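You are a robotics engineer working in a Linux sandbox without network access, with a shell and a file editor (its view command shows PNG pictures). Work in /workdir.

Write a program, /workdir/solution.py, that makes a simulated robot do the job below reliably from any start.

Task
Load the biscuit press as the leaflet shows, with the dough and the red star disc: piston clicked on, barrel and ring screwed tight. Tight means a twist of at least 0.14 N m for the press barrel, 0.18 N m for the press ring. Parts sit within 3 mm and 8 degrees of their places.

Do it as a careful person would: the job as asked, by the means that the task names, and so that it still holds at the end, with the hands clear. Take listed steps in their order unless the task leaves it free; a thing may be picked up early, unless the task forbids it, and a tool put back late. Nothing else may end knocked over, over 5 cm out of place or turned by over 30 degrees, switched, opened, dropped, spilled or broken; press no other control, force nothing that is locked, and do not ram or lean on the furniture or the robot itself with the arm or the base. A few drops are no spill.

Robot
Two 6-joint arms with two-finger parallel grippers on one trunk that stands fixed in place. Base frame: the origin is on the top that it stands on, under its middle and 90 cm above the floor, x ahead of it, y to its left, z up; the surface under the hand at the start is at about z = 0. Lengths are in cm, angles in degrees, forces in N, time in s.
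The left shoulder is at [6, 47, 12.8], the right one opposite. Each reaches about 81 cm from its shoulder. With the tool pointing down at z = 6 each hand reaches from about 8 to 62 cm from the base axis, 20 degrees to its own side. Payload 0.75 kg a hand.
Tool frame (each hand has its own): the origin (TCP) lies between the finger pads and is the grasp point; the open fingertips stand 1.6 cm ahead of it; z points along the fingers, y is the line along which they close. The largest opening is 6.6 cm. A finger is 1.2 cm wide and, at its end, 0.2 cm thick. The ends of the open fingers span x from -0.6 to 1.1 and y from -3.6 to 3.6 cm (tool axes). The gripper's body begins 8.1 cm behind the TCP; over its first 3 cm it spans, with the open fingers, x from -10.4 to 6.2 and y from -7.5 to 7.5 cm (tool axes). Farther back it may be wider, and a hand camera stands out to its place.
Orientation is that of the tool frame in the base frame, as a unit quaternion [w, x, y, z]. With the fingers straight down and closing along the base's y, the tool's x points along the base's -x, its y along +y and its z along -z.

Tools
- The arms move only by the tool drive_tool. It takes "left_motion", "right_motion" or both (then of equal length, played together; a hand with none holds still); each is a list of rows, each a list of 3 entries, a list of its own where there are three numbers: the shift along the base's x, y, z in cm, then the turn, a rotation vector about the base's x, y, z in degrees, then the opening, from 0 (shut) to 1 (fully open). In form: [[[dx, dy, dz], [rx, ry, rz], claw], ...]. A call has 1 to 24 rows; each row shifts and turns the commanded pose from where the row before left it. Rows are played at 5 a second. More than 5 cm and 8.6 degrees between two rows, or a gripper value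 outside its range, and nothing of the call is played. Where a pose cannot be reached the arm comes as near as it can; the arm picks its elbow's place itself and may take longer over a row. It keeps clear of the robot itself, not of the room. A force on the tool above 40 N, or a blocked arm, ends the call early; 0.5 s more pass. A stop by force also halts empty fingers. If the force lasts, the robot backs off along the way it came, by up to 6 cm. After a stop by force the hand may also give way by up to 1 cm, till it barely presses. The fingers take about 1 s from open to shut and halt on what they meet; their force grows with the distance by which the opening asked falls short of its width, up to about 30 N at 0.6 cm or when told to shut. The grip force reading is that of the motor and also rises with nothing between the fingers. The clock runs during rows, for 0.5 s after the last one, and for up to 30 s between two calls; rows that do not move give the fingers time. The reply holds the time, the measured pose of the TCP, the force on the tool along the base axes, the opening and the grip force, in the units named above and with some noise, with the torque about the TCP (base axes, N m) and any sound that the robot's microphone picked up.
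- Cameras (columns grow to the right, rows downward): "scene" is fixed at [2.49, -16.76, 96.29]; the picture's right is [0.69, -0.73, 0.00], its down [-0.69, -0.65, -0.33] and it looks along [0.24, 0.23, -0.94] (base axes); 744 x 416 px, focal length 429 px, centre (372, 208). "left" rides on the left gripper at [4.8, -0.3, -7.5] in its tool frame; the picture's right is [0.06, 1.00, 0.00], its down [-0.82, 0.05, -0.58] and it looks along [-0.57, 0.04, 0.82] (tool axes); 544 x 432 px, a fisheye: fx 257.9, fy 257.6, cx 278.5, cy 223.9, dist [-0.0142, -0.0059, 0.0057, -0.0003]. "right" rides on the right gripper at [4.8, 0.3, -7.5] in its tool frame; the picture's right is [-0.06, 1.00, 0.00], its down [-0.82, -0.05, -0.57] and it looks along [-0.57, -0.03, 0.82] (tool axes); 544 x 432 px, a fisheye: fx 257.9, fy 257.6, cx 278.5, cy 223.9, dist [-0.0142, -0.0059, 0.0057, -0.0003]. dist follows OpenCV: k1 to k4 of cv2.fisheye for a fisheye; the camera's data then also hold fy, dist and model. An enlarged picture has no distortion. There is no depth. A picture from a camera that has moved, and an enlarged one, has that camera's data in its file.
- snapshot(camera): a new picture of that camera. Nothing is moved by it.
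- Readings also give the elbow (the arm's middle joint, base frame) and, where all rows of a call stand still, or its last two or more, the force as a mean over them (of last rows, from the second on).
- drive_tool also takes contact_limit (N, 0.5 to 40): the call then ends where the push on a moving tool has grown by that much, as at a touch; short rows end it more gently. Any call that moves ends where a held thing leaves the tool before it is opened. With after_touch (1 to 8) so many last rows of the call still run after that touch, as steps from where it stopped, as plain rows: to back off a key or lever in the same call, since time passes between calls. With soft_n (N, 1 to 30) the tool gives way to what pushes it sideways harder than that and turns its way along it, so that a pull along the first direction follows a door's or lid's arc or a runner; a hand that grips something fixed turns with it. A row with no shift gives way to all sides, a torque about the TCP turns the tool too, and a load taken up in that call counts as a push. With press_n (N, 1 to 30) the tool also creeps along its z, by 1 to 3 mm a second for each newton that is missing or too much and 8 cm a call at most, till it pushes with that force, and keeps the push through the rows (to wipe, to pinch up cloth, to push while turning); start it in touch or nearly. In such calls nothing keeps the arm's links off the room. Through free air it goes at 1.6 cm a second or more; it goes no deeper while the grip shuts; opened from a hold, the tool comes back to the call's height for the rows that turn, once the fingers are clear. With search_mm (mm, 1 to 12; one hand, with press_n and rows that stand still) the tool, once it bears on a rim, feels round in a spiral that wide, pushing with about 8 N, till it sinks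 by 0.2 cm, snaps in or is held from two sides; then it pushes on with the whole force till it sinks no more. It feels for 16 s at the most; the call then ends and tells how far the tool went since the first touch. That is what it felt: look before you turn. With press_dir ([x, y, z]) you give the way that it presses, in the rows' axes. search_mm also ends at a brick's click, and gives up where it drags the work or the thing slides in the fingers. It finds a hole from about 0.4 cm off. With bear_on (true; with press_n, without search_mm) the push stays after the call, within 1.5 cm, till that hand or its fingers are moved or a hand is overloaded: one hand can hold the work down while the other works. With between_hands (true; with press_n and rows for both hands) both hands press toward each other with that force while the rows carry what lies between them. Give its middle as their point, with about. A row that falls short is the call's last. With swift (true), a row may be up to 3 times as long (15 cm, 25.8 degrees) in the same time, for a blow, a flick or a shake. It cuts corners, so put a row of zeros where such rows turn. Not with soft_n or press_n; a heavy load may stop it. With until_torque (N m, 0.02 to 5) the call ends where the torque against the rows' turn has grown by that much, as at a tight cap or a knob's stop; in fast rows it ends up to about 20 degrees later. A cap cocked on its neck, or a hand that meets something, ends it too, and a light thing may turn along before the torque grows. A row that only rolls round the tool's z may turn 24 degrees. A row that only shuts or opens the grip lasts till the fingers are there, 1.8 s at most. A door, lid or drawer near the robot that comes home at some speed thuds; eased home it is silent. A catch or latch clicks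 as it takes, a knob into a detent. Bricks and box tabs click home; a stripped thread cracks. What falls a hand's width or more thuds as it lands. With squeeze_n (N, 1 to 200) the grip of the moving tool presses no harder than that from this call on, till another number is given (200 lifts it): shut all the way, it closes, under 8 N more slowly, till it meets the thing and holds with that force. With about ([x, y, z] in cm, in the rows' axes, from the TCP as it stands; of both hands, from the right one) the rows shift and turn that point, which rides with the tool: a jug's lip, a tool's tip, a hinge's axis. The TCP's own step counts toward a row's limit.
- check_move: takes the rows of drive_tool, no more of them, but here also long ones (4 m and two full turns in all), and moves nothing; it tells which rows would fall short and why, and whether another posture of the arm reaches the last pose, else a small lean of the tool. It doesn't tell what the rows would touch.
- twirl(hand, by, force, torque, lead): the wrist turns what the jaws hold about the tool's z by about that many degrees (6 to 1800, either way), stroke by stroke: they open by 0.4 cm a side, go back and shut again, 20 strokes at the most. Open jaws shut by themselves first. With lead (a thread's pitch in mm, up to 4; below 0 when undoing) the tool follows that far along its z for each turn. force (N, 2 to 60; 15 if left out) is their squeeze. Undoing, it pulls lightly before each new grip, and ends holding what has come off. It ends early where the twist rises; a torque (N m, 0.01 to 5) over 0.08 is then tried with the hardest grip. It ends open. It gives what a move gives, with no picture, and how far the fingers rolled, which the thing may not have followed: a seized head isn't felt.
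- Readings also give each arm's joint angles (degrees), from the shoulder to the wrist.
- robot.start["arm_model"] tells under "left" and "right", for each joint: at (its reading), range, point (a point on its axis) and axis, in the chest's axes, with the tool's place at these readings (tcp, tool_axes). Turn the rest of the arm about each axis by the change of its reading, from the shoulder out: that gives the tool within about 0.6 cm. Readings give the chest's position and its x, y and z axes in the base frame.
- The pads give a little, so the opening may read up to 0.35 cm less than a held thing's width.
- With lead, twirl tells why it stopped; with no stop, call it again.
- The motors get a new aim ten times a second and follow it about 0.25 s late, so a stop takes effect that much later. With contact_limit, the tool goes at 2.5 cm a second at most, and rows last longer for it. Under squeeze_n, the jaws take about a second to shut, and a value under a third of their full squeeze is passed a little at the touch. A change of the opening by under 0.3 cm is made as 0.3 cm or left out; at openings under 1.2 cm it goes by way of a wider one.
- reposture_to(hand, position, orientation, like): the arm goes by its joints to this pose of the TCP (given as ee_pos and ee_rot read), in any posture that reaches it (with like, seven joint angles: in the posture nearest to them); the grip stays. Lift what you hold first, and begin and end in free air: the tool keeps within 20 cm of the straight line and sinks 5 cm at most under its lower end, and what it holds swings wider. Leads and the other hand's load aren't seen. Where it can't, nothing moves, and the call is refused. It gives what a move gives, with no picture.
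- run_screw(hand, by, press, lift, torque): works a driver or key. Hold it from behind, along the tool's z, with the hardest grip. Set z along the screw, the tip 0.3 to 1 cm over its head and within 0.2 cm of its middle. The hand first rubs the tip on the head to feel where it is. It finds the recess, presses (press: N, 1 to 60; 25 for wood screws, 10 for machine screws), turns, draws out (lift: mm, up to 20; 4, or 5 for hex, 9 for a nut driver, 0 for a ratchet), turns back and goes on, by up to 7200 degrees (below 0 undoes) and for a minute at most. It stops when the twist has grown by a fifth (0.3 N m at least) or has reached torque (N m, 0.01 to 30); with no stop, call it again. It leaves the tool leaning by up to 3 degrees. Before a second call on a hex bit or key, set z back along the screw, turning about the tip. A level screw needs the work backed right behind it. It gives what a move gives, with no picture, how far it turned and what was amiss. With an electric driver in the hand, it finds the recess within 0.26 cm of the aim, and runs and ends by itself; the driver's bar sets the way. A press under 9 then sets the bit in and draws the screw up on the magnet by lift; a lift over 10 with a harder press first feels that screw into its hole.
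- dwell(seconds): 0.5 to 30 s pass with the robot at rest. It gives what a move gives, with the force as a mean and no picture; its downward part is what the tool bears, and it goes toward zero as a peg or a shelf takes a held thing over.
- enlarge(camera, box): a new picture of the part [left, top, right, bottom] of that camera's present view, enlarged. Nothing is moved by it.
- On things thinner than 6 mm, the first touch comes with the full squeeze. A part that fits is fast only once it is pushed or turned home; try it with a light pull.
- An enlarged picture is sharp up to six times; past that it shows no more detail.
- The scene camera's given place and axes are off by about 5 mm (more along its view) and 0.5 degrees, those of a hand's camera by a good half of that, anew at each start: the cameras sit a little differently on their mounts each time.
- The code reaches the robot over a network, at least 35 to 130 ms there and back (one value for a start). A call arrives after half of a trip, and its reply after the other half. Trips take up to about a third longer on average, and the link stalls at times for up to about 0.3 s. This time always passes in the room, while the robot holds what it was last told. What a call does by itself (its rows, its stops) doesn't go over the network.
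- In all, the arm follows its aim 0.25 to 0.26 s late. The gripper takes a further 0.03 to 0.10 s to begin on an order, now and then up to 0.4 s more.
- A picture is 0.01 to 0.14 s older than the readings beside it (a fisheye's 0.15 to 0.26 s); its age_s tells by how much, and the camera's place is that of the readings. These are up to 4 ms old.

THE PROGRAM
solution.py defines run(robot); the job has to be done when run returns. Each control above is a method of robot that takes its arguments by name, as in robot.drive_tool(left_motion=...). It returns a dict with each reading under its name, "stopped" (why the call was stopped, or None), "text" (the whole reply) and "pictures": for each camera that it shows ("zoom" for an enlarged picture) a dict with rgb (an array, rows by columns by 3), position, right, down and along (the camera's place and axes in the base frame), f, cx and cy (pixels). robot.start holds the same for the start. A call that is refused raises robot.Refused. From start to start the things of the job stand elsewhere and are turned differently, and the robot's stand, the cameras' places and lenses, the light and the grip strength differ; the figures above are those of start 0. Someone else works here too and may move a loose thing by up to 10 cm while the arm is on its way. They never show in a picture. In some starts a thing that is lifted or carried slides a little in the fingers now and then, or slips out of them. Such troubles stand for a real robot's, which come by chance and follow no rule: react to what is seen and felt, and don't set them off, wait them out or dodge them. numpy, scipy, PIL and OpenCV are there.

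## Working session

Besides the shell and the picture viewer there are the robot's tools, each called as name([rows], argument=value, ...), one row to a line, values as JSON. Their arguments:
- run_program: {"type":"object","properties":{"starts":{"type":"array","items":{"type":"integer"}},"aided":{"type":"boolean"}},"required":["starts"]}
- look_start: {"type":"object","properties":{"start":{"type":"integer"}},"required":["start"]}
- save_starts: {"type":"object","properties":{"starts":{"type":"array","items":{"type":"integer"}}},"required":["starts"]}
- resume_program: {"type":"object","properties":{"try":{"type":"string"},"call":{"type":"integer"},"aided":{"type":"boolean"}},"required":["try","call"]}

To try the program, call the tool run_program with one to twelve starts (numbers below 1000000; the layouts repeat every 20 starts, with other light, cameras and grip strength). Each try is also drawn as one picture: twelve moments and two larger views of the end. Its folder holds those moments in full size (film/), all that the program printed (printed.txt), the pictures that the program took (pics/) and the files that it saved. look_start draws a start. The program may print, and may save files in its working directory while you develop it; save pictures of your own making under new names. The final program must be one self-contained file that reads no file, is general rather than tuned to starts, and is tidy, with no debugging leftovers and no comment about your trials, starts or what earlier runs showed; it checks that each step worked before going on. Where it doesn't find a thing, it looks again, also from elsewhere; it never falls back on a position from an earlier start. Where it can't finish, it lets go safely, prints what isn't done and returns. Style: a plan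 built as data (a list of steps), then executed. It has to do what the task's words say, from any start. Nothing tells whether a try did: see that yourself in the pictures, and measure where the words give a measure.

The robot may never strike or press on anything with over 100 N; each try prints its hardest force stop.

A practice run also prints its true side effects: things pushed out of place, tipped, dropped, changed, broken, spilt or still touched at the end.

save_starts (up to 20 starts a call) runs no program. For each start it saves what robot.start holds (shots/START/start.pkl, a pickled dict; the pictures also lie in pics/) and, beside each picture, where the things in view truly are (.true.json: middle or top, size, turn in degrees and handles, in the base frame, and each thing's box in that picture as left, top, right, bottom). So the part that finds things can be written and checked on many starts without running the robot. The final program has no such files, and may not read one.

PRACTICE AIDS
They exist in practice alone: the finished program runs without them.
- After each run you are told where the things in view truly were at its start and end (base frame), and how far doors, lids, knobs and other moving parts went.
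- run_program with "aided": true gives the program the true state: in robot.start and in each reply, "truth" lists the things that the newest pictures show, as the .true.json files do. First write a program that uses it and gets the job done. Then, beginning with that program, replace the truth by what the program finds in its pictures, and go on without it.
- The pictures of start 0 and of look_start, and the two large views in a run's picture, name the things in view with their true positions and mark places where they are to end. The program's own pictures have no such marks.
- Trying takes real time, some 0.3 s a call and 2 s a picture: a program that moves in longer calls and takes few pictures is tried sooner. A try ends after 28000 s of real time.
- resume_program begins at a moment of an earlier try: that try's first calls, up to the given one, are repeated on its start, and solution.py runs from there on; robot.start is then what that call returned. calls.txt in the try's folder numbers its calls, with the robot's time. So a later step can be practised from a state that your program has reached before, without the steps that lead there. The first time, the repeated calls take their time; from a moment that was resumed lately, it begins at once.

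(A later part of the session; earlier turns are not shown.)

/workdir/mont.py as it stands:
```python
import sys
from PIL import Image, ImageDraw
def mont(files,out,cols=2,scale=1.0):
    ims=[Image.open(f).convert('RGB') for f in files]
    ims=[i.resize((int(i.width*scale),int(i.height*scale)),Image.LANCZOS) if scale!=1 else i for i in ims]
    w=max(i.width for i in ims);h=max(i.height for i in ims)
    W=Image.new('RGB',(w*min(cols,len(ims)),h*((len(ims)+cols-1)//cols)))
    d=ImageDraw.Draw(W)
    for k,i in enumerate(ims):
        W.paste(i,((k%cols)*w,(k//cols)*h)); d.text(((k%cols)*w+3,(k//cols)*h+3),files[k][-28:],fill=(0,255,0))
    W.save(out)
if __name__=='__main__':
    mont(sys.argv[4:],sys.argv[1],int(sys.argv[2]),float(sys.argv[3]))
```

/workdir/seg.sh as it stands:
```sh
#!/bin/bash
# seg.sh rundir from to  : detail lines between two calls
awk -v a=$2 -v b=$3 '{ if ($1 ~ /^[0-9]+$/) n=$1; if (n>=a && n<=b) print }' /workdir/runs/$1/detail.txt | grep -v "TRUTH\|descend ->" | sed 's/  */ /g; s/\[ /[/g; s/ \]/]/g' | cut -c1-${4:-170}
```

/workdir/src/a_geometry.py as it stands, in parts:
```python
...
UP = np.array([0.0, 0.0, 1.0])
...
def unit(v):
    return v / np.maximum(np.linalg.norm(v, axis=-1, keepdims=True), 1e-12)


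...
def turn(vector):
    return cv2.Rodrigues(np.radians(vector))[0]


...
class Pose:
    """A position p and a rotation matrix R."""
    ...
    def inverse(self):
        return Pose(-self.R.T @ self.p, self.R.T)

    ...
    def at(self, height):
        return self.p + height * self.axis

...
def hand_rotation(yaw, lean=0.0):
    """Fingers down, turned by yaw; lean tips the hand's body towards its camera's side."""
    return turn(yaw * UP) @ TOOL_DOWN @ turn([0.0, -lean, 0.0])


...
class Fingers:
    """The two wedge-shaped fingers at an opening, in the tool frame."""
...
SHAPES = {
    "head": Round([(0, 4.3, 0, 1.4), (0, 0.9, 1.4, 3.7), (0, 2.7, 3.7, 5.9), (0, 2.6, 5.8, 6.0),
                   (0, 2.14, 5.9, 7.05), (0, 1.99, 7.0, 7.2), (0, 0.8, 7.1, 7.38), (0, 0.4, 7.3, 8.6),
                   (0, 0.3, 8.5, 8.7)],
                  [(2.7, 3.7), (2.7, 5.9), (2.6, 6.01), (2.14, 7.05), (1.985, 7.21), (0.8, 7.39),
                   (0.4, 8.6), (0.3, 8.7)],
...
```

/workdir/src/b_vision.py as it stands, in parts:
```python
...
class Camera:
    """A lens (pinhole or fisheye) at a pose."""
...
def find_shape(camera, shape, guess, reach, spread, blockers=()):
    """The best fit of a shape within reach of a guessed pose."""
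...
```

View /workdir/start0/pics/000_scene.png

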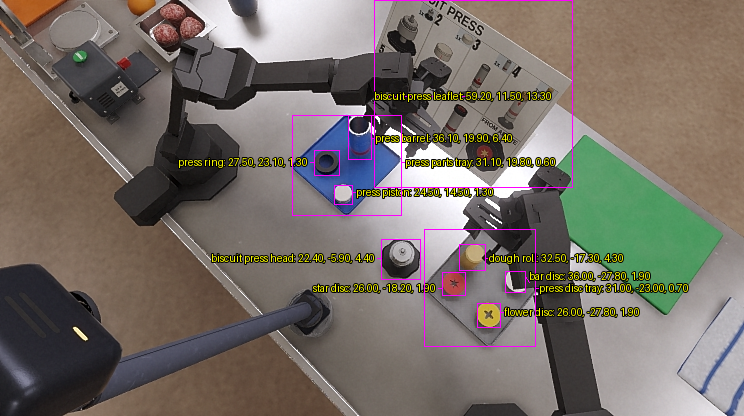

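```bash
cd /workdir && ./seg.sh 018_start9 162 345 130
```

```text
 163 go.move l n24 t177 [27.26 1.96 24.28] lean [-2.85 0.91] roll -121 N 3.0 T -0.00 w 6.60 g 0
 164 go.move l n13 t180 [27.23 1.43 22.34] lean [0.86 -4.29] roll -160 N -7.4 T 0.05 w 6.60 g 0
 [28] sight mid [27.01 2.22 9.55] moved [-0.11 0.18 0.] tilt [1.25 -0.51] match 0.84 seen 1.00
 166 come_over.descend l n3 t182 [27.31 2.06 21.72] lean [0.26 -0.2] roll -159 N -8.3 T 0.05 w 6.60 g 0
 167 come_over.descend l n1 t183 [27.36 2.15 21.41] lean [-0.17 0.19] roll -159 N -6.1 T -0.04 w 6.60 g 0
 168 come_over.descend l n1 t183 [27.11 1.99 21.08] lean [-0.18 0.2] roll -159 N -5.9 T -0.06 w 6.60 g 0
 [29] sight_on_press mid [27.22 1.99 18.68] moved [0.03 0. -0.03] tilt [0.31 -0.09] match 0.83 seen 1.00
 sight_on_press barrel -> 6.72 match 0.83 tilt 0.3
 [30] sight_top mid [27.23 1.99 18.69] moved [0.04 -0. 0.01] tilt [0.23 -0.05] match 0.82 seen 1.00
 171 grip_to_turn.descend l n2 t185 [27. 1.98 20.81] lean [0.14 0.05] roll -159 N -6.5 T 0.01 w 6.60 g 0
 172 grip_to_turn.descend l n2 t186 [27.17 2.03 20.18] lean [0.23 -0.04] roll -159 N -6.1 T -0.01 w 6.60 g 0
 173 grip_to_turn.descend l n2 t187 [27.33 1.98 20.05] lean [-0.26 -0.06] roll -159 N -5.0 T 0.00 w 6.60 g 0
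 174 grip_to_turn.descend l n2 t188 [27.21 2. 19.35] lean [0.15 -0.3] roll -158 N -6.6 T 0.04 w 6.60 g 0
 175 grip_to_turn.descend l n2 t189 [27.24 1.92 19.17] lean [-0.03 0.19] roll -159 N -5.9 T -0.02 w 6.60 g 0
 176 grip_to_turn.descend l n1 t190 [27.14 2.08 18.84] lean [-0.04 0.03] roll -159 N -7.0 T -0.03 w 6.60 g 0
 177 grip_to_turn.descend l n1 t191 [27.19 2. 18.69] lean [-0.04 0.19] roll -159 N -4.7 T -0.01 w 6.60 g 0
 178 grip_to_turn.descend l n1 t192 [27.18 1.99 18.55] lean [-0.04 0.19] roll -159 N -4.9 T 0.01 w 6.60 g 0
 179 grip_to_turn.set_opening l n3 t193 [27.19 2.07 18.55] lean [-0.04 0.19] roll -159 N -4.0 T 0.02 w 4.93 g 33
 180 screw.bear l n5 t195 [27.46 2.35 18.59] lean [0.9 -0.02] roll -118 N 5.4 T 0.04 w 4.93 g 33
 181 screw.bear l n5 t197 [27.47 2.04 18.56] lean [1.16 0.33] roll -79 N 6.3 T 0.06 w 4.93 g 32
 182 screw.bear l n5 t198 [27.16 1.93 18.53] lean [1.38 -0.11] roll -39 N 6.0 T 0.04 w 4.93 g 33
 183 screw.bear l n5 t200 [27.02 1.75 18.49] lean [0.85 0.19] roll 1 N -0.1 T 0.04 w 4.93 g 33
 184 screw.bear l n5 t202 [26.87 1.77 18.43] lean [1.07 0.51] roll 41 N 1.0 T 0.10 w 4.93 g 33
 185 screw.bear l n5 t203 [26.8 1.83 18.38] lean [1.18 0.59] roll 81 N 3.2 T -0.00 w 4.93 g 33
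 186 screw.bear l n5 t205 [27.09 1.98 18.32] lean [0.26 0.49] roll 122 N 7.1 T 0.04 w 4.93 g 33
 187 screw.bear l n5 t207 [27.85 2.41 18.27] lean [0.38 0.09] roll 162 N 9.8 T -0.02 w 4.93 g 32
 188 leave_press.ease_off l n1 t208 [27.86 2.41 18.28] lean [0.51 -0.21] roll 162 N 7.9 T 0.01 w 4.93 g 33
 189 leave_press.ease_off l n2 t208 [27.89 2.36 18.29] lean [0.72 -0.3] roll 162 N 4.2 T 0.01 w 4.93 g 32
 190 leave_press.ease_off l n1 t209 [28.06 2.44 18.35] lean [0.27 -0.48] roll 162 N -4.7 T -0.02 w 4.93 g 33
 191 let_go.set_opening l n3 t211 [28.12 2.45 18.38] lean [0.27 -0.48] roll 162 N -2.4 T 0.02 w 6.60 g 0
 192 let_go.rise l n2 t212 [28.13 2.44 18.99] lean [0.1 -0.28] roll 162 N -1.4 T 0.03 w 6.60 g 0
 193 let_go.rise l n2 t213 [28.1 2.52 19.41] lean [0.11 -0.28] roll 162 N -2.3 T -0.00 w 6.60 g 0
 194 let_go.rise l n2 t214 [28.06 2.43 20.67] lean [0.15 0.09] roll 162 N 3.5 T 0.03 w 6.60 g 0
 195 go.move l n24 t219 [28.23 2.28 22.16] lean [-0.2 -1.24] roll 62 N 1.3 T 0.03 w 6.60 g 0
 196 go.move l n24 t225 [28.2 1.96 21.11] lean [1.95 -1.4] roll -112 N -6.8 T -0.01 w 6.60 g 0
 197 go.move l n17 t229 [28.27 2.06 21.] lean [1.45 -0.96] roll -159 N -5.5 T -0.02 w 6.60 g 0
 [31] sight mid [28.23 2.52 9.54] moved [0.18 0.07 0.1] tilt [0.27 0.02] match 0.81 seen 1.00
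 199 come_over.descend l n2 t230 [28.23 2.46 20.77] lean [-0.03 -0.2] roll -159 N -6.6 T -0.02 w 6.60 g 0
 [32] sight_on_press mid [28.12 2.46 18.4] moved [0.02 0. -0.03] tilt [0.17 -0.14] match 0.84 seen 1.00
 sight_on_press barrel -> 6.42 match 0.84 tilt 0.2
 [33] sight_top mid [28.11 2.45 18.43] moved [0.01 -0.01 0.04] tilt [0.13 -0.07] match 0.83 seen 1.00
 202 grip_to_turn.descend l n2 t232 [28.16 2.55 20.37] lean [-0.13 0.02] roll -159 N -7.4 T 0.01 w 6.60 g 0
 203 grip_to_turn.descend l n2 t233 [28.09 2.44 20.09] lean [-0.14 0.19] roll -159 N -5.8 T 0.01 w 6.60 g 0
 204 grip_to_turn.descend l n2 t234 [28.03 2.52 19.56] lean [-0.14 0.02] roll -159 N -5.4 T 0.03 w 6.60 g 0
 205 grip_to_turn.descend l n2 t235 [27.96 2.41 19.6] lean [0.01 0.36] roll -159 N -4.6 T 0.03 w 6.60 g 0
 206 grip_to_turn.descend l n2 t236 [27.96 2.43 19.19] lean [0.17 0.2] roll -159 N -2.9 T 0.02 w 6.60 g 0
 207 grip_to_turn.descend l n2 t237 [27.98 2.39 18.83] lean [0.01 0.19] roll -159 N -3.8 T 0.01 w 6.60 g 0
 208 grip_to_turn.descend l n1 t238 [28.21 2.52 18.74] lean [-0.47 0.01] roll -159 N -2.4 T -0.03 w 6.60 g 0
 209 grip_to_turn.descend l n1 t239 [28.13 2.53 18.35] lean [-0.06 -0.06] roll -159 N -2.3 T 0.04 w 6.60 g 0
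 210 grip_to_turn.descend l n1 t240 [28.15 2.54 18.36] lean [0.1 -0.06] roll -159 N -1.4 T 0.01 w 6.60 g 0
 211 grip_to_turn.descend l n1 t241 [28.16 2.52 18.36] lean [0.02 0.02] roll -159 N 0.3 T 0.05 w 6.60 g 0
 212 grip_to_turn.descend l n1 t242 [28.16 2.51 18.36] lean [0.02 0.02] roll -159 N 1.3 T -0.05 w 6.60 g 0
 213 grip_to_turn.descend l n1 t242 [28.16 2.5 18.36] lean [0.09 0.11] roll -159 N 1.2 T 0.00 w 6.60 g 0
 214 grip_to_turn.descend l n1 t243 [28.16 2.38 18.35] lean [-0.09 0.43] roll -159 N 1.7 T -0.03 w 6.60 g 0
 215 grip_to_turn.descend l n1 t244 [28.1 2.38 18.25] lean [-0.4 0.1] roll -159 N 1.6 T -0.01 w 6.60 g 0
 216 grip_to_turn.set_opening l n3 t246 [28.05 2.5 18.25] lean [-0.14 -0.29] roll -159 N 8.7 T -0.05 w 4.86 g 33
 217 screw.bear l n5 t248 [28.2 2.52 18.21] lean [0.56 -0.23] roll -119 N 1.1 T 0.06 w 4.86 g 33
 218 screw.bear l n5 t249 [28.11 2.35 18.17] lean [1. 0.25] roll -79 N 4.9 T 0.06 w 4.86 g 33
 219 screw.bear l n5 t251 [27.98 2.24 18.15] lean [0.64 0.33] roll -39 N 4.2 T 0.09 w 4.86 g 32
 220 screw.bear l n5 t252 [27.86 2.14 18.09] lean [0.5 0.45] roll 1 N 2.0 T 0.05 w 4.86 g 33
 221 screw.bear l n5 t254 [27.73 2.26 18.05] lean [0.02 0.82] roll 41 N 5.6 T 0.03 w 4.86 g 33
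 222 screw.bear l n5 t256 [27.74 2.55 18.04] lean [0.11 -0.04] roll 82 N 9.1 T 0.05 w 4.86 g 33
 223 screw.bear l n5 t257 [28.36 2.77 18.02] lean [0.29 -0.52] roll 122 N 10.5 T 0.04 w 4.86 g 32
 224 screw.bear l n5 t259 [29.08 2.75 17.95] lean [-0.03 0.3] roll 161 N 3.3 T 0.01 w 4.86 g 32
 225 let_go.set_opening l n3 t260 [28.93 2.67 17.91] lean [0.14 0.1] roll 162 N 3.0 T 0.02 w 6.56 g 0
 226 let_go.rise l n2 t262 [28.91 2.7 18.24] lean [0.25 0.06] roll 162 N 3.0 T 0.01 w 6.56 g 0
 227 let_go.rise l n2 t263 [28.89 2.77 18.72] lean [0.25 0.06] roll 162 N 3.0 T -0.01 w 6.56 g 0
 228 let_go.rise l n2 t264 [28.94 2.55 19.19] lean [0.26 0.06] roll 162 N 3.2 T 0.03 w 6.56 g 0
 229 let_go.rise l n2 t265 [28.89 2.66 19.58] lean [0.33 -0.08] roll 162 N 1.8 T 0.01 w 6.56 g 0
 230 let_go.rise l n2 t266 [28.92 2.66 19.96] lean [0.26 0.07] roll 162 N 0.9 T -0.03 w 6.56 g 0
 231 let_go.rise l n2 t267 [28.95 2.58 20.68] lean [-0. 0.31] roll 162 N 2.7 T 0.02 w 6.56 g 0
 232 go.move l n24 t272 [29.02 2.52 22.22] lean [-0.47 -1.57] roll 62 N 2.8 T -0.01 w 6.56 g 0
 233 go.move l n24 t278 [28.94 2.24 21.17] lean [2.31 -1.18] roll -111 N -5.5 T 0.03 w 6.56 g 0
 234 go.move l n17 t282 [29.09 2.31 20.68] lean [1.41 -0.72] roll -159 N -6.6 T -0.02 w 6.56 g 0
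 [34] sight mid [29.15 2.82 9.4] moved [0.07 0.08 0.06] tilt [0.18 -0.01] match 0.78 seen 1.00
 236 come_over.descend l n2 t283 [29.08 2.75 20.5] lean [0.02 0.15] roll -159 N -7.2 T 0.01 w 6.56 g 0
 [35] sight_on_press mid [29.14 2.77 18.1] moved [0.02 -0.02 -0.03] tilt [0.03 -0.16] match 0.85 seen 1.00
 sight_on_press barrel -> 6.13 match 0.85 tilt 0.2
 [36] sight_top mid [29.13 2.77 18.16] moved [0.01 -0.02 0.06] tilt [0.07 -0.11] match 0.83 seen 1.00
 239 grip_to_turn.descend l n2 t285 [29.19 2.81 20.03] lean [-0.3 -0.02] roll -159 N -7.8 T 0.00 w 6.56 g 0
 240 grip_to_turn.descend l n2 t286 [29.13 2.9 19.65] lean [-0.22 -0.26] roll -159 N -7.1 T -0.00 w 6.56 g 0
 241 grip_to_turn.descend l n2 t287 [29.04 2.73 19.55] lean [0.09 0.23] roll -159 N -4.5 T 0.03 w 6.56 g 0
 242 grip_to_turn.descend l n2 t288 [29.06 2.68 19.23] lean [0.08 0.23] roll -159 N -5.1 T -0.03 w 6.56 g 0
 243 grip_to_turn.descend l n2 t289 [29.08 2.77 18.86] lean [0.25 0.07] roll -159 N -3.7 T -0.01 w 6.56 g 0
 244 grip_to_turn.descend l n2 t290 [29.23 2.82 18.16] lean [-0.07 -0.1] roll -159 N -6.2 T -0.02 w 6.56 g 0
 245 grip_to_turn.descend l n1 t291 [29.21 2.84 17.84] lean [-0.07 -0.26] roll -159 N -7.9 T -0.02 w 6.56 g 0
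 246 grip_to_turn.descend l n1 t292 [29.12 2.77 17.87] lean [-0.16 -0.02] roll -159 N -7.0 T 0.00 w 6.56 g 0
 247 grip_to_turn.set_opening l n3 t294 [29.12 2.79 17.89] lean [-0.25 0.06] roll -159 N -7.2 T -0.05 w 4.91 g 33
 248 screw.bear l n5 t296 [29.07 2.98 17.89] lean [1.26 0.35] roll -119 N 2.2 T 0.00 w 4.91 g 33
 249 screw.bear l n5 t297 [29.12 2.91 17.85] lean [1.37 0.02] roll -79 N 6.0 T 0.04 w 4.91 g 33
 250 screw.bear l n5 t299 [28.99 2.69 17.83] lean [1.08 0.19] roll -39 N 6.6 T 0.04 w 4.91 g 33
 251 screw.bear l n5 t300 [29.02 2.77 17.85] lean [1.33 0.01] roll 1 N 6.7 T 0.05 w 4.91 g 33
 252 screw.bear l n5 t302 [29.23 2.69 17.82] lean [1.1 0.31] roll 41 N 2.9 T -0.02 w 4.91 g 33
 253 screw.bear l n5 t304 [29.3 2.71 17.76] lean [1.28 0.41] roll 81 N -0.4 T 0.05 w 4.91 g 32
 254 screw.bear l n5 t306 [29.31 2.77 17.71] lean [0.55 0.71] roll 121 N 1.3 T 0.09 w 4.86 g 32
 255 screw.bear l n5 t307 [29.2 2.78 17.67] lean [0.49 0.43] roll 161 N 1.8 T 0.03 w 4.86 g 31
 256 let_go.set_opening l n3 t309 [29.25 2.73 17.66] lean [0.32 0.63] roll 161 N -0.1 T -0.06 w 6.58 g 0
 257 let_go.rise l n2 t310 [29.07 2.88 17.66] lean [0.63 0.13] roll 161 N -1.4 T 0.03 w 6.58 g 0
 258 let_go.rise l n2 t311 [29.04 2.87 18.11] lean [0.63 0.13] roll 161 N 1.9 T -0.00 w 6.58 g 0
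 259 let_go.rise l n2 t312 [29.2 2.6 18.78] lean [0.04 0.87] roll 160 N 3.0 T -0.01 w 6.58 g 0
 260 let_go.rise l n2 t313 [29.18 2.71 19.31] lean [0.33 0.64] roll 160 N 3.4 T 0.01 w 6.58 g 0
 261 let_go.rise l n2 t314 [29.29 2.63 19.91] lean [0.33 0.65] roll 160 N 1.8 T -0.02 w 6.58 g 0
 262 let_go.rise l n1 t315 [29.26 2.71 19.91] lean [0.47 0.34] roll 161 N -0.1 T -0.03 w 6.58 g 0
 263 let_go.rise l n1 t316 [29.27 2.76 20.01] lean [0.47 0.34] roll 161 N -0.8 T 0.01 w 6.58 g 0
 264 let_go.rise l n1 t317 [29.31 2.69 20.3] lean [0.3 0.53] roll 161 N -1.3 T -0.00 w 6.58 g 0
 265 go.move l n24 t322 [29.42 2.81 22.41] lean [-0.94 -1.45] roll 61 N 4.2 T 0.01 w 6.58 g 0
 266 go.move l n24 t328 [29.33 2.28 21.28] lean [2.73 -0.98] roll -112 N -7.6 T 0.02 w 6.58 g 0
 267 go.move l n17 t332 [29.5 2.36 21.07] lean [1.77 0.02] roll -159 N -6.9 T 0.02 w 6.58 g 0
 [37] sight mid [29.25 2.9 9.3] moved [0.06 0.13 0.02] tilt [0.09 -0.03] match 0.78 seen 1.00
 269 come_over.descend l n2 t334 [29.31 3. 20.75] lean [0.19 -0.16] roll -159 N -6.1 T 0.01 w 6.58 g 0
 270 come_over.descend l n1 t334 [29.26 2.98 20.5] lean [-0.13 -0.18] roll -158 N -6.0 T -0.00 w 6.58 g 0
 271 come_over.descend l n1 t335 [29.31 2.82 20.22] lean [-0.32 0.13] roll -158 N -7.9 T -0.01 w 6.58 g 0
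 [38] sight_on_press mid [29.22 2.88 18.] moved [-0.02 0.01 0.03] tilt [0.13 -0.16] match 0.85 seen 1.00
 sight_on_press barrel -> 6.03 match 0.85 tilt 0.2
 [39] sight_top mid [29.22 2.88 18.01] moved [-0.01 0.01 0.01] tilt [0.1 -0.14] match 0.84 seen 1.00
 274 grip_to_turn.descend l n2 t337 [29.15 3. 19.85] lean [-0.17 0.15] roll -159 N -7.2 T -0.03 w 6.58 g 0
 275 grip_to_turn.descend l n2 t338 [29.01 2.88 19.84] lean [-0.34 0.31] roll -159 N -2.7 T 0.03 w 6.58 g 0
 276 grip_to_turn.descend l n2 t339 [28.94 2.82 19.82] lean [-0.01 0.32] roll -159 N -0.7 T -0.03 w 6.58 g 0
 277 grip_to_turn.descend l n2 t340 [29.17 2.92 19.81] lean [-0.02 0.47] roll -159 N 2.0 T 0.04 w 6.58 g 0
 278 grip_to_turn.descend l n2 t341 [29.28 2.9 19.56] lean [-0.25 0.22] roll -159 N 2.4 T -0.02 w 6.58 g 0
 279 grip_to_turn.descend l n2 t342 [29.27 2.88 19.24] lean [-0.09 0.22] roll -159 N 4.5 T 0.02 w 6.58 g 0
 280 grip_to_turn.descend l n2 t343 [29.28 2.88 18.63] lean [0.36 -0.64] roll -159 N 3.4 T 0.02 w 6.58 g 0
 281 grip_to_turn.descend l n2 t344 [29.33 2.81 17.76] lean [0.27 -0.57] roll -159 N -2.5 T 0.00 w 6.58 g 0
 282 grip_to_turn.descend l n1 t345 [29.31 2.85 17.02] lean [0.35 -0.65] roll -159 N -6.0 T 0.02 w 6.58 g 0
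 283 grip_to_turn.descend l n2 t346 [29.23 2.87 17.55] lean [-0.09 -0.1] roll -159 N -7.5 T 0.00 w 6.58 g 0
 284 grip_to_turn.set_opening l n3 t348 [29.16 2.92 17.57] lean [-0.18 0.13] roll -159 N -7.3 T 0.04 w 4.93 g 33
 285 screw.bear l n5 t349 [29.08 3.22 17.58] lean [1.4 0.29] roll -118 N 5.2 T 0.07 w 4.91 g 32
 286 screw.bear l n5 t351 [29.19 2.83 17.56] lean [1.23 0.12] roll -79 N 4.9 T 0.01 w 4.91 g 33
 287 screw.bear l n5 t353 [29.16 2.81 17.55] lean [1.44 0.22] roll -39 N -0.2 T 0.05 w 4.91 g 33
 288 screw.bear l n5 t354 [29.11 2.6 17.43] lean [1.18 0.63] roll 2 N 1.5 T 0.09 w 4.91 g 33
 289 screw.bear l n5 t356 [28.93 2.57 17.38] lean [0.82 0.82] roll 42 N -0.4 T 0.05 w 4.91 g 32
 290 screw.bear l n5 t358 [28.93 2.72 17.29] lean [0.61 0.56] roll 82 N 4.2 T 0.10 w 4.86 g 31
 291 screw.bear l n5 t360 [29.88 3.35 17.19] lean [-0.04 0.12] roll 122 N 4.8 T 0.19 w 4.86 g 31
 292 let_go.set_opening l n3 t362 [29.98 3.44 17.15] lean [-0.03 0.11] roll 123 N 2.1 T 0.02 w 6.56 g 0
 293 let_go.rise l n2 t363 [29.9 3.64 17.28] lean [0.19 -0.37] roll 123 N 3.1 T -0.02 w 6.56 g 0
 294 let_go.rise l n2 t364 [30.06 3.44 17.76] lean [-0.13 0.23] roll 123 N 3.0 T 0.02 w 6.56 g 0
 295 let_go.rise l n2 t365 [30.05 3.43 18.28] lean [-0.02 0.22] roll 123 N 3.4 T -0.02 w 6.56 g 0
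 296 let_go.rise l n2 t366 [29.98 3.45 18.82] lean [-0.12 0.23] roll 123 N 3.6 T 0.01 w 6.56 g 0
 297 let_go.rise l n2 t367 [30.01 3.46 19.36] lean [-0.12 0.23] roll 123 N 3.3 T 0.02 w 6.56 g 0
 298 let_go.rise l n2 t368 [30.1 3.25 19.88] lean [0.22 -0.24] roll 123 N 4.2 T 0.03 w 6.56 g 0
 299 let_go.rise l n2 t369 [30.1 3.27 19.57] lean [0.32 -0.47] roll 123 N -3.8 T -0.02 w 6.56 g 0
 300 let_go.rise l n2 t370 [30.03 3.38 19.63] lean [0.21 -0.23] roll 123 N -7.6 T 0.00 w 6.56 g 0
 301 let_go.rise l n2 t371 [29.83 3.49 20.16] lean [-0.12 0.13] roll 123 N -6.7 T -0.00 w 6.56 g 0
 [40] sight_on_press mid [29.83 3.43 17.77] moved [-0.05 0.08 -0.2] tilt [0.33 -0.2] match 0.77 seen 1.00
 sight_on_press barrel -> 5.80 match 0.77 tilt 0.4
STEP 5_0 tighten barrel call 303 t 371.1
 304 go.move l n24 t377 [29.69 3.58 22.77] lean [-0.96 -2.35] roll 16 N 2.6 T -0.02 w 6.56 g 0
 305 go.move l n24 t382 [29.74 3.27 21.62] lean [3.1 -1.2] roll -142 N -6.1 T 0.02 w 6.56 g 0
 306 go.move l n10 t385 [29.76 3.28 21.8] lean [2.71 -0.51] roll -158 N -6.7 T 0.01 w 6.56 g 0
 [41] sight mid [29.94 3.49 9.12] moved [0.06 0.15 -0.17] tilt [0.09 -0.11] match 0.81 seen 1.00
 308 come_over.descend l n3 t387 [30.1 3.55 20.92] lean [0.14 -0.06] roll -159 N -7.0 T -0.04 w 6.56 g 0
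 309 come_over.descend l n1 t388 [29.99 3.46 20.59] lean [0.13 -0.06] roll -159 N -6.7 T 0.00 w 6.56 g 0
 310 come_over.descend l n1 t388 [29.84 3.35 20.26] lean [-0.22 0.25] roll -159 N -6.7 T -0.03 w 6.56 g 0
 [42] sight_on_press mid [29.87 3.42 17.92] moved [-0.06 -0.02 -0.03] tilt [-0.02 0.07] match 0.84 seen 1.00
 sight_on_press barrel -> 5.97 match 0.84 tilt 0.1
 [43] sight_top mid [29.93 3.43 17.91] moved [-0.01 -0. -0.04] tilt [0.04 0.01] match 0.83 seen 1.00
 313 grip_to_turn.descend l n2 t390 [29.77 3.44 19.94] lean [-0.22 0.09] roll -159 N -7.2 T 0.03 w 6.56 g 0
 314 grip_to_turn.descend l n2 t391 [29.8 3.41 19.82] lean [-0.3 0.17] roll -159 N -4.6 T 0.03 w 6.56 g 0
 315 grip_to_turn.descend l n2 t392 [29.99 3.56 19.8] lean [-0.06 0.25] roll -159 N -1.9 T 0.01 w 6.56 g 0
 316 grip_to_turn.descend l n2 t393 [30.05 3.58 19.77] lean [-0.14 0.16] roll -159 N 1.3 T 0.02 w 6.56 g 0
 317 grip_to_turn.descend l n2 t394 [30. 3.51 19.46] lean [-0.06 0.25] roll -159 N 0.8 T -0.04 w 6.56 g 0
 318 grip_to_turn.descend l n2 t395 [29.89 3.45 19.22] lean [-0.06 0.09] roll -159 N 4.2 T 0.00 w 6.56 g 0
 319 grip_to_turn.descend l n2 t396 [29.93 3.39 18.87] lean [-0.06 0.09] roll -159 N 3.9 T 0.01 w 6.56 g 0
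 320 grip_to_turn.descend l n2 t397 [29.92 3.34 18.53] lean [-0.07 0.25] roll -159 N 3.2 T -0.02 w 6.56 g 0
 321 grip_to_turn.descend l n2 t398 [29.87 3.45 17.89] lean [0.2 -0.3] roll -159 N 0.6 T -0.03 w 6.56 g 0
 322 grip_to_turn.descend l n1 t399 [29.88 3.46 17.53] lean [0.12 -0.39] roll -159 N -0.3 T -0.04 w 6.56 g 0
 323 grip_to_turn.set_opening l n3 t401 [29.89 3.47 17.52] lean [-0.04 -0.4] roll -159 N 3.7 T -0.01 w 4.93 g 33
 324 tighten.bear l n1 t402 [29.9 3.47 17.52] lean [0.01 0.17] roll -159 N 6.6 T 0.01 w 4.93 g 33
 325 tighten.bear l n1 t402 [30.01 3.4 17.45] lean [-0.2 0.49] roll -155 N 6.7 T 0.22 w 4.93 g 33
 326 tighten.bear l n1 t403 [30. 3.39 17.41] lean [-0.13 0.57] roll -150 N 7.2 T 0.24 w 4.93 g 33
 327 tighten.bear l n1 t404 [29.96 3.44 17.36] lean [-0.07 0.33] roll -145 N 8.5 T 0.23 w 4.93 g 32
 328 tighten.bear l n1 t405 [29.95 3.44 17.3] lean [-0.01 0.24] roll -140 N 10.1 T 0.23 w 4.93 g 33
 329 tighten.bear l n1 t406 [29.97 3.54 17.19] lean [-0.12 -0.] roll -134 N 10.6 T 0.15 w 4.86 g 31
 330 tighten.bear l n1 t407 [29.94 3.53 17.15] lean [-0.18 -0.14] roll -130 N 11.0 T 0.27 w 4.86 g 31
 331 tighten.bear l n1 t408 [29.9 3.46 17.12] lean [-0.25 -0.03] roll -126 N 14.4 T 0.27 w 4.86 g 30
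 332 tighten.bear l n1 t409 [29.88 3.41 17.09] lean [-0.11 -0.05] roll -120 N 14.1 T 0.25 w 4.86 g 30
 333 leave_press.ease_off l n1 t409 [29.9 3.39 17.07] lean [0.22 -0.4] roll -120 N 8.5 T 0.17 w 4.86 g 31
 334 leave_press.ease_off l n2 t410 [29.9 3.4 17.08] lean [0.18 -0.56] roll -120 N 8.2 T 0.16 w 4.86 g 30
 335 leave_press.ease_off l n2 t412 [29.91 3.4 17.08] lean [0.18 -0.56] roll -120 N 4.3 T 0.05 w 4.86 g 30
 336 leave_press.ease_off l n1 t412 [29.9 3.41 17.08] lean [0.12 -0.46] roll -120 N -1.2 T -0.02 w 4.86 g 30
 337 let_go.set_opening l n3 t414 [29.57 3.25 17.08] lean [0.01 -0.5] roll -120 N -1.8 T -0.03 w 6.56 g 0
 338 let_go.rise l n2 t415 [29.52 3.36 17.51] lean [0.12 -0.7] roll -120 N 0.8 T -0.06 w 6.56 g 0
 339 let_go.rise l n2 t416 [29.5 3.39 17.81] lean [0.13 -0.7] roll -120 N -1.0 T 0.01 w 6.56 g 0
 340 let_go.rise l n2 t417 [29.64 3.16 18.78] lean [-0.21 0.16] roll -120 N 1.7 T 0.05 w 6.56 g 0
 341 let_go.rise l n2 t418 [29.58 3.27 19.41] lean [0.07 -0.34] roll -120 N 3.1 T -0.01 w 6.56 g 0
 342 let_go.rise l n2 t419 [29.62 3.17 19.87] lean [-0.18 -0.34] roll -120 N 3.6 T -0.06 w 6.56 g 0
 343 let_go.rise l n2 t420 [29.53 3.25 20.16] lean [0.03 -0.48] roll -121 N 1.9 T -0.04 w 6.56 g 0
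STEP 6_0 put_on dough call 344 t 420.0
 plan_transfer dough -> right yaw 37 lean 37 cost 11.4
 345 go.move l n21 t425 [24.37 37.18 26.45] lean [2.09 -0.8] roll 1 N -9.3 T 0.02 w 6.56 g 0
```

```bash
cd /workdir && for s in 3 9 15 19; do echo "== $s"; awk '/^STEP 6_0/,/^STEP (7_0|6_1)/' runs/018_start$s/detail.txt | grep "^   \[\|plan_transfer\|set_opening" | sed 's/  */ /g' | cut -c1-150; done; ls runs/018_start9 | head -20; ls runs/018_start9/pics | head -5
```

```text
== 3
 plan_transfer dough -> right yaw 55 lean 25 cost 11.1
 [42] sight mid [ 30.08 -15.2 5.19] moved [ 1.2 -1.12 -0.24] tilt [0.87 1.83] match 0.78 seen 1.00
 [43] sight mid [ 29.15 -13.93 5.47] moved [-0.03 0.07 0.03] tilt [0.06 0.1 ] match 0.84 seen 1.00
 379 take.set_opening r n3 t432 [ 28.9 -14.25 8.51] lean [-13.6 -19.95] roll -0 N 3.5 T 0.09 w 3.53 g 3
 [44] check_grip mid [ 29.7 -13.28 6.62] moved [ 0.44 0.66 -0.36] tilt [-2.49 -4.73] match 0.44 seen 0.86
 [45] sight mid [19.02 0.81 9.16] moved [-0.18 -0.17 -0.12] tilt [-0.03 0.12] match 0.74 seen 0.68
 [46] check_grip mid [19.37 1.52 26.67] moved [ 0.16 -0.1 0.16] tilt [-0.97 -2.35] match 0.43 seen 0.88
 [47] sight_top mid [19.12 0.87 17.9 ] moved [ 0.01 -0.01 -0.07] tilt [-0.11 -0.11] match 0.67 seen 0.70
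 429 let_go.set_opening r n3 t475 [18.88 0.5 20.08] lean [ -6.08 -23.5 ] roll 1 N -1.7 T 0.06 w 6.59 g 0 foot [19.06 0.89 11.81]
 [48] sight_on_press mid [18.99 0.92 16.92] moved [-0.12 0.04 -0.03] tilt [0.02 0.08] match 0.90 seen 0.61
== 9
 plan_transfer dough -> right yaw 37 lean 37 cost 11.4
 [44] sight mid [ 30.38 -15.35 5.41] moved [ 0.08 0.15 -0.1 ] tilt [ 0.1 -0.18] match 0.85 seen 1.00
 [45] sight mid [ 30.35 -15.22 5.46] moved [-0.03 0.01 -0.02] tilt [-0.18 0.13] match 0.85 seen 1.00
 360 take.set_opening r n3 t444 [ 29.97 -15.55 8.51] lean [-27.44 -21.04] roll 56 N 2.3 T -0.09 w 3.52 g 4
 [46] check_grip mid [ 31.24 -14.62 6.56] moved [ 0.87 0.59 -0.36] tilt [-3.18 -3.13] match 0.58 seen 0.87
 [47] sight mid [30.66 3.13 9.16] moved [ 0.76 -0.29 -0.12] tilt [ 0.26 -0.16] match 0.61 seen 0.52
 [48] check_grip mid [29.96 3.52 26.45] moved [ 0.04 0. -0.11] tilt [0.4 0.42] match 0.52 seen 0.87
 [49] sight_top mid [30.02 3.36 17.97] moved [ 0. -0.03 0. ] tilt [ 0.07 -0.17] match 0.66 seen 0.68
 400 let_go.set_opening r n3 t483 [29.3 2.07 21.74] lean [-13.43 -28.2 ] roll 1 N -0.2 T -0.06 w 6.60 g 0 foot [29.83 3.19 13.09]
== 15
 plan_transfer dough -> right yaw 39 lean 18 cost 10.7
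 [44] sight mid [ 36.12 -22.73 5.54] moved [ 0.04 0.03 -0.08] tilt [0.44 0.14] match 0.78 seen 1.00
 [45] sight mid [ 36.19 -22.81 5.65] moved [ 0.05 -0.07 0.05] tilt [0.19 0.11] match 0.85 seen 1.00
 349 take.set_opening r n3 t405 [ 35.95 -22.93 8.58] lean [-13.76 -10.93] roll -2 N 2.4 T -0.03 w 3.54 g 3
 [46] check_grip mid [ 36.71 -22.35 6.67] moved [ 0.63 0.37 -0.35] tilt [-3.41 -3.13] match 0.41 seen 0.87
 [47] sight mid [30.89 -8.52 9.34] moved [-0.04 0.01 0.06] tilt [0.04 0.21] match 0.74 seen 0.96
 [48] check_grip mid [31.75 -7.64 26.53] moved [ 0.19 -0.19 0.13] tilt [-1.23 -1.41] match 0.45 seen 0.88
 [49] sight_top mid [30.92 -8.5 17.89] moved [-0. -0.02 -0.08] tilt [-0.12 0.04] match 0.70 seen 0.72
 390 let_go.set_opening r n3 t441 [30.78 -8.72 19.87] lean [ -9.49 -14.48] roll -2 N 2.5 T 0.02 w 6.60 g 0 foot [30.9 -8.53 11.7 ]
 [50] sight_on_press mid [31.06 -8.39 16.86] moved [ 0.14 0.09 -0.09] tilt [0.1 0.09] match 0.90 seen 0.68
== 19
 plan_transfer dough -> right yaw 87 lean 43 cost 13.7
 [53] sight mid [31.44 -7.85 5.59] moved [0.01 0.1 0.23] tilt [ 0.22 -0.12] match 0.85 seen 1.00
 [54] sight mid [31.45 -7.97 5.49] moved [-0.01 -0. 0.05] tilt [0.08 0. ] match 0.87 seen 1.00
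 407 take.set_opening r n3 t461 [31.55 -8.59 8.34] lean [ -2.39 -38.97] roll -86 N 3.1 T 0.03 w 3.54 g 4
 [55] check_grip mid [31.97 -6.93 6.87] moved [ 0.32 1.05 -0.16] tilt [-1.14 -2.51] match 0.64 seen 0.87
 [56] sight mid [24.4 9.36 9.17] moved [ 0.07 -0.23 -0.11] tilt [-0.19 0.1 ] match 0.89 seen 0.26
 [57] check_grip mid [24.41 9.02 26.36] moved [ 0.1 0.02 -0.14] tilt [0.47 0.45] match 0.60 seen 0.87
 [58] sight_top mid [24.28 9.44 17.96] moved [-0.05 -0.01 -0. ] tilt [-0.12 -0.05] match 0.75 seen 0.67
 456 let_go.set_opening r n3 t507 [23.69 7.79 19.93] lean [-10.72 -35.03] roll 1 N 1.1 T 0.07 w 6.60 g 0 foot [24.13 9.16 11.51]
 [59] sight_on_press mid [24.07 9.37 16.92] moved [-0.26 -0.08 -0.03] tilt [ 0.28 -0.09] match 0.92 seen 0.37
calls.txt
ck_0_0.pkl
ck_1_0.pkl
ck_2_0.pkl
ck_3_0.pkl
ck_4_0.pkl
ck_5_0.pkl
ck_6_0.pkl
ck_6_1.pkl
detail.txt
film
film.png
o001_calibrate_mount.jpg
o002_calibrate_mount.jpg
o003_confirm.jpg
o004_confirm.jpg
o005_confirm.jpg
o006_confirm.jpg
o007_confirm.jpg
o008_confirm.jpg
000_left.json
000_left.png
000_right.json
000_right.png
000_scene.json
```

```bash
cd /workdir && ls runs/018_start15/pics | wc -l; ls runs/018_start15/pics | tail -70 | tr '\n' ' '; grep -n "enlarge" runs/018_start15/calls.txt | sed -n 40,52p | cut -c1-120; python3 mont.py /tmp/m.png 3 0.9 runs/018_start15/o045_sight.jpg runs/018_start15/o046_check_grip.jpg runs/018_start15/o048_check_grip.jpg runs/018_start19/o054_sight.jpg runs/018_start19/o055_check_grip.jpg runs/018_start19/o057_check_grip.jpg
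```

```text
198
443_zoom.json 443_zoom.png 449_zoom.json 449_zoom.png 460_zoom.json 460_zoom.png 462_zoom.json 462_zoom.png 467_zoom.json 467_zoom.png 468_zoom.json 468_zoom.png 489_zoom.json 489_zoom.png 490_scene.json 490_scene.png 493_zoom.json 493_zoom.png 500_zoom.json 500_zoom.png 516_zoom.json 516_zoom.png 518_zoom.json 518_zoom.png 521_zoom.json 521_zoom.png 522_zoom.json 522_zoom.png 543_zoom.json 543_zoom.png 544_scene.json 544_scene.png 548_zoom.json 548_zoom.png 551_zoom.json 551_zoom.png 552_zoom.json 552_zoom.png 575_zoom.json 575_zoom.png 578_zoom.json 578_zoom.png 579_zoom.json 579_zoom.png 607_zoom.json 607_zoom.png 610_zoom.json 610_zoom.png 611_zoom.json 611_zoom.png 639_zoom.json 639_zoom.png 643_zoom.json 643_zoom.png 644_zoom.json 644_zoom.png 661_zoom.json 661_zoom.png 662_scene.json 662_scene.png 664_zoom.json 664_zoom.png 667_zoom.json 667_zoom.png 668_zoom.json 668_zoom.png 688_scene.json 688_scene.png 691_scene.json 691_scene.png 292:292 337.8 s enlarge
297:297 351.3 s enlarge
303:303 355.8 s enlarge
304:304 356.0 s enlarge
337:337 391.3 s enlarge
342:342 395.7 s enlarge
355:355 409.6 s enlarge
357:357 413.5 s enlarge
361:361 416.9 s enlarge
362:362 417.1 s enlarge
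399:399 448.2 s enlarge
402:402 451.8 s enlarge
408:408 457.9 s enlarge
```

View /tmp/m.png

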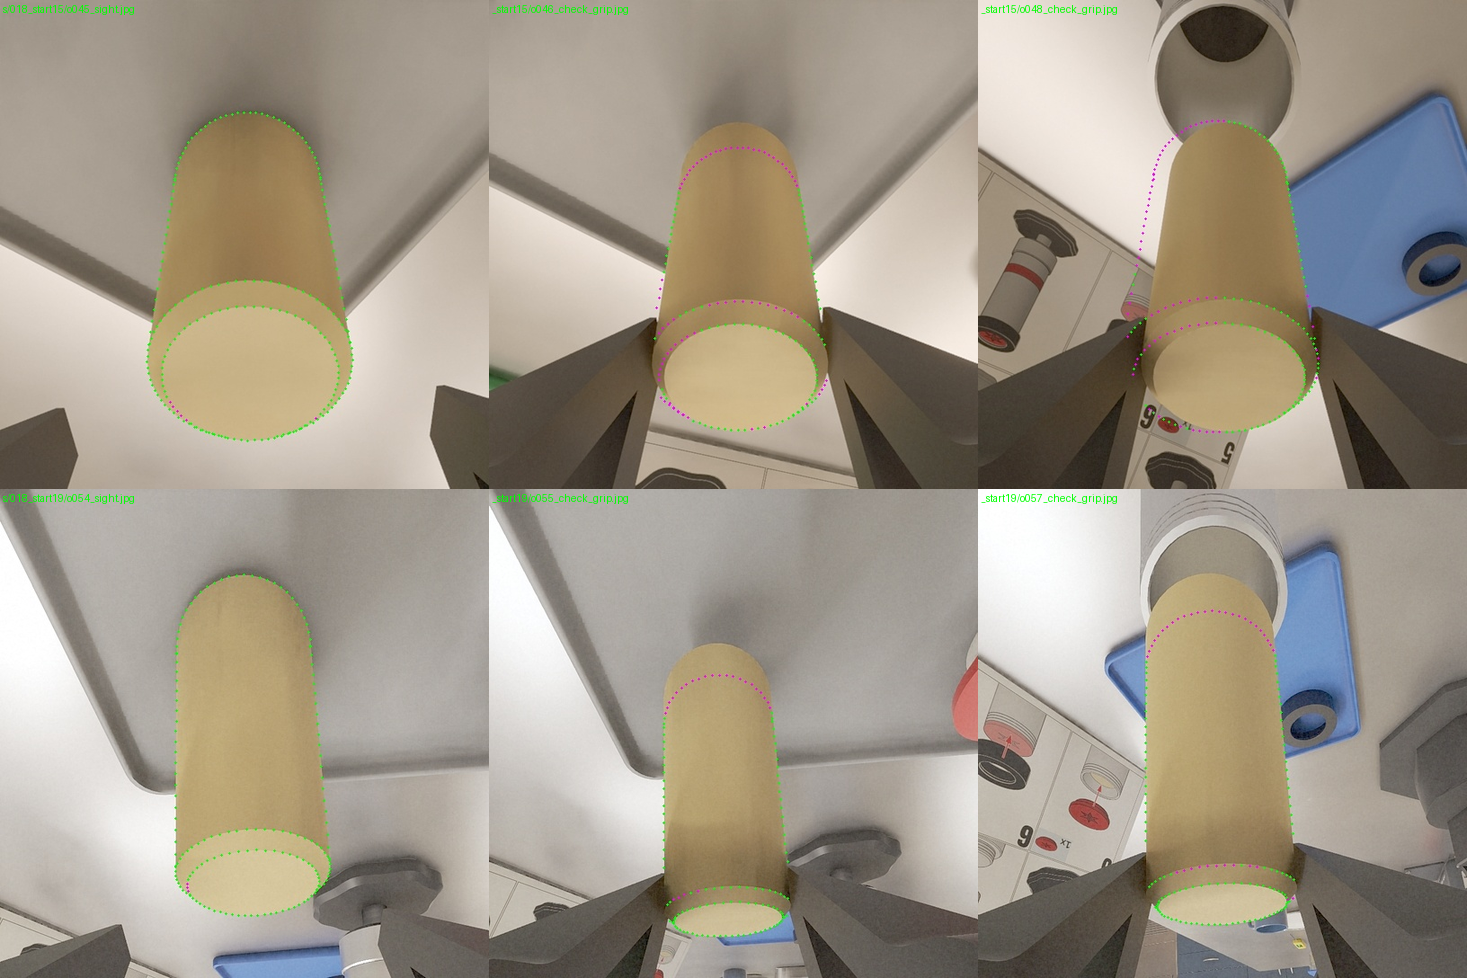

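```bash
cd /workdir && cat > dev/squash.py <<'E'
import sys,glob,json,pickle
exec(open('/workdir/src/a_geometry.py').read()); exec(open('/workdir/src/b_vision.py').read())
np.set_printoptions(precision=2,suppress=True)
class Sq:
    def __init__(s,b,scale): s.b=b; s.k=np.array(scale); s.middle=b.middle
    def outline(s,eye,sp):
        p,t=s.b.outline(eye/s.k,sp); return p*s.k,unit(t*s.k)
def load(f):
    d=json.load(open(f[:-4]+'.json')); d['rgb']=cv2.imread(f)[...,::-1].copy(); return d
for run,k,yaw,lean in(('018_start15',46,39,18),('018_start15',48,39,18),('018_start19',55,87,43),('018_start19',57,87,43),('018_start9',46,37,37),('018_start9',48,37,37),('018_start3',44,55,25)):
    z=sorted(glob.glob(f'/workdir/runs/{run}/pics/*zoom.png'))
    pic=load(z[k-1]); cam=Camera(pic)
    st=pickle.load(open(f'/workdir/runs/{run}/ck_7_0.pkl' if run!='018_start9' else f'/workdir/runs/{run}/ck_6_0.pkl','rb'))
    start=st[2]; E=st[4]
    w,x,y,zz=start['right_ee_rot']; home=Pose(start['right_ee_pos'],Rotation.from_quat([x,y,zz,w]).as_matrix())
    m=home.inverse()*Camera(start['pictures']['right']).pose; e=E['values'][E['slots']['right mount']]
    cam.pose=Pose(m.p+e[:3],turn(e[3:])@m.R)
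    slope=np.sin(np.radians(lean)); pad=np.array([.9*slope,0,1.59]); R=hand_rotation(0,lean)
    tool=Pose((6.6+(.83-pad[0])*slope)*UP-R@pad,R); g=tool.inverse()
    bl=[(Fingers(3.53),Pose(np.zeros(3)))]
    out=[]
    for sx in(1,1.03,1.06):
      for sy in(.86,.88,.9,.92,.94):
        for sz in (1,1.03):
          f=find_shape(cam,Sq(SHAPES['dough'],[sx,sy,sz]),g,.7,[.7,.7,.7,4,4,1],bl); d=g.inverse()*f.pose
          out.append((round(f.match,3),sx,sy,sz,d.p,d.at(7.8)-7.8*UP))
    print(run,k,*sorted(out,key=lambda o:-o[0])[:3],sep='\n   ')
E
python3 dev/squash.py
```

```text
018_start15
   46
   (0.864, 1.03, 0.92, 1.03, array([ 0.53, -0.03, -0.12]), array([ 0.31, -0.04, -0.12]))
   (0.846, 1, 0.9, 1.03, array([ 0.41, -0.02,  0.02]), array([ 0.13, -0.03,  0.01]))
   (0.839, 1.06, 0.94, 1.03, array([ 0.64, -0.03, -0.25]), array([ 0.47, -0.05, -0.25]))
018_start15
   48
   (0.858, 1.03, 0.92, 1.03, array([ 0.53, -0.03, -0.12]), array([ 0.31, -0.04, -0.13]))
   (0.849, 1, 0.9, 1.03, array([ 0.41, -0.02,  0.01]), array([ 0.14, -0.03,  0.01]))
   (0.842, 1, 0.9, 1, array([ 0.32, -0.01,  0.26]), array([ 0.11, -0.03,  0.25]))
018_start19
   55
   (0.879, 1.06, 0.92, 1.03, array([ 0.47, -0.07,  0.05]), array([ 0.34, -0.01,  0.05]))
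   (0.87, 1.03, 0.9, 1, array([ 0.22, -0.06,  0.35]), array([ 0.1 , -0.  ,  0.35]))
   (0.866, 1.03, 0.92, 1.03, array([ 0.42, -0.07,  0.07]), array([ 0.28, -0.01,  0.07]))
018_start19
   57
   (0.916, 1.03, 0.92, 1.03, array([ 0.42, -0.06, -0.05]), array([ 0.32, -0.02, -0.05]))
   (0.912, 1.03, 0.9, 1, array([ 0.22, -0.05,  0.24]), array([ 0.15, -0.01,  0.24]))
   (0.909, 1.06, 0.92, 1.03, array([ 0.48, -0.06, -0.06]), array([ 0.39, -0.02, -0.06]))
018_start9
   46
   (0.88, 1, 0.9, 1.03, array([ 0.37,  0.04, -0.09]), array([ 0.09,  0.  , -0.1 ]))
   (0.871, 1.03, 0.9, 1, array([0.29, 0.04, 0.13]), array([0.11, 0.  , 0.13]))
   (0.868, 1.03, 0.92, 1.03, array([ 0.48,  0.04, -0.17]), array([ 0.26,  0.  , -0.17]))
018_start9
   48
   (0.833, 1.03, 0.92, 1.03, array([ 0.48,  0.03, -0.17]), array([ 0.27, -0.  , -0.18]))
   (0.83, 1, 0.9, 1.03, array([ 0.37,  0.03, -0.1 ]), array([ 0.1,  0. , -0.1]))
   (0.825, 1.03, 0.9, 1, array([0.29, 0.04, 0.12]), array([0.12, 0.  , 0.12]))
018_start3
   44
   (0.839, 1.03, 0.92, 1.03, array([ 0.6 , -0.04, -0.17]), array([ 0.31, -0.02, -0.17]))
   (0.824, 1, 0.9, 1, array([ 0.38, -0.03,  0.2 ]), array([ 0.1 , -0.01,  0.2 ]))
   (0.822, 1, 0.9, 1.03, array([ 0.48, -0.03, -0.04]), array([ 0.13, -0.02, -0.05]))
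```

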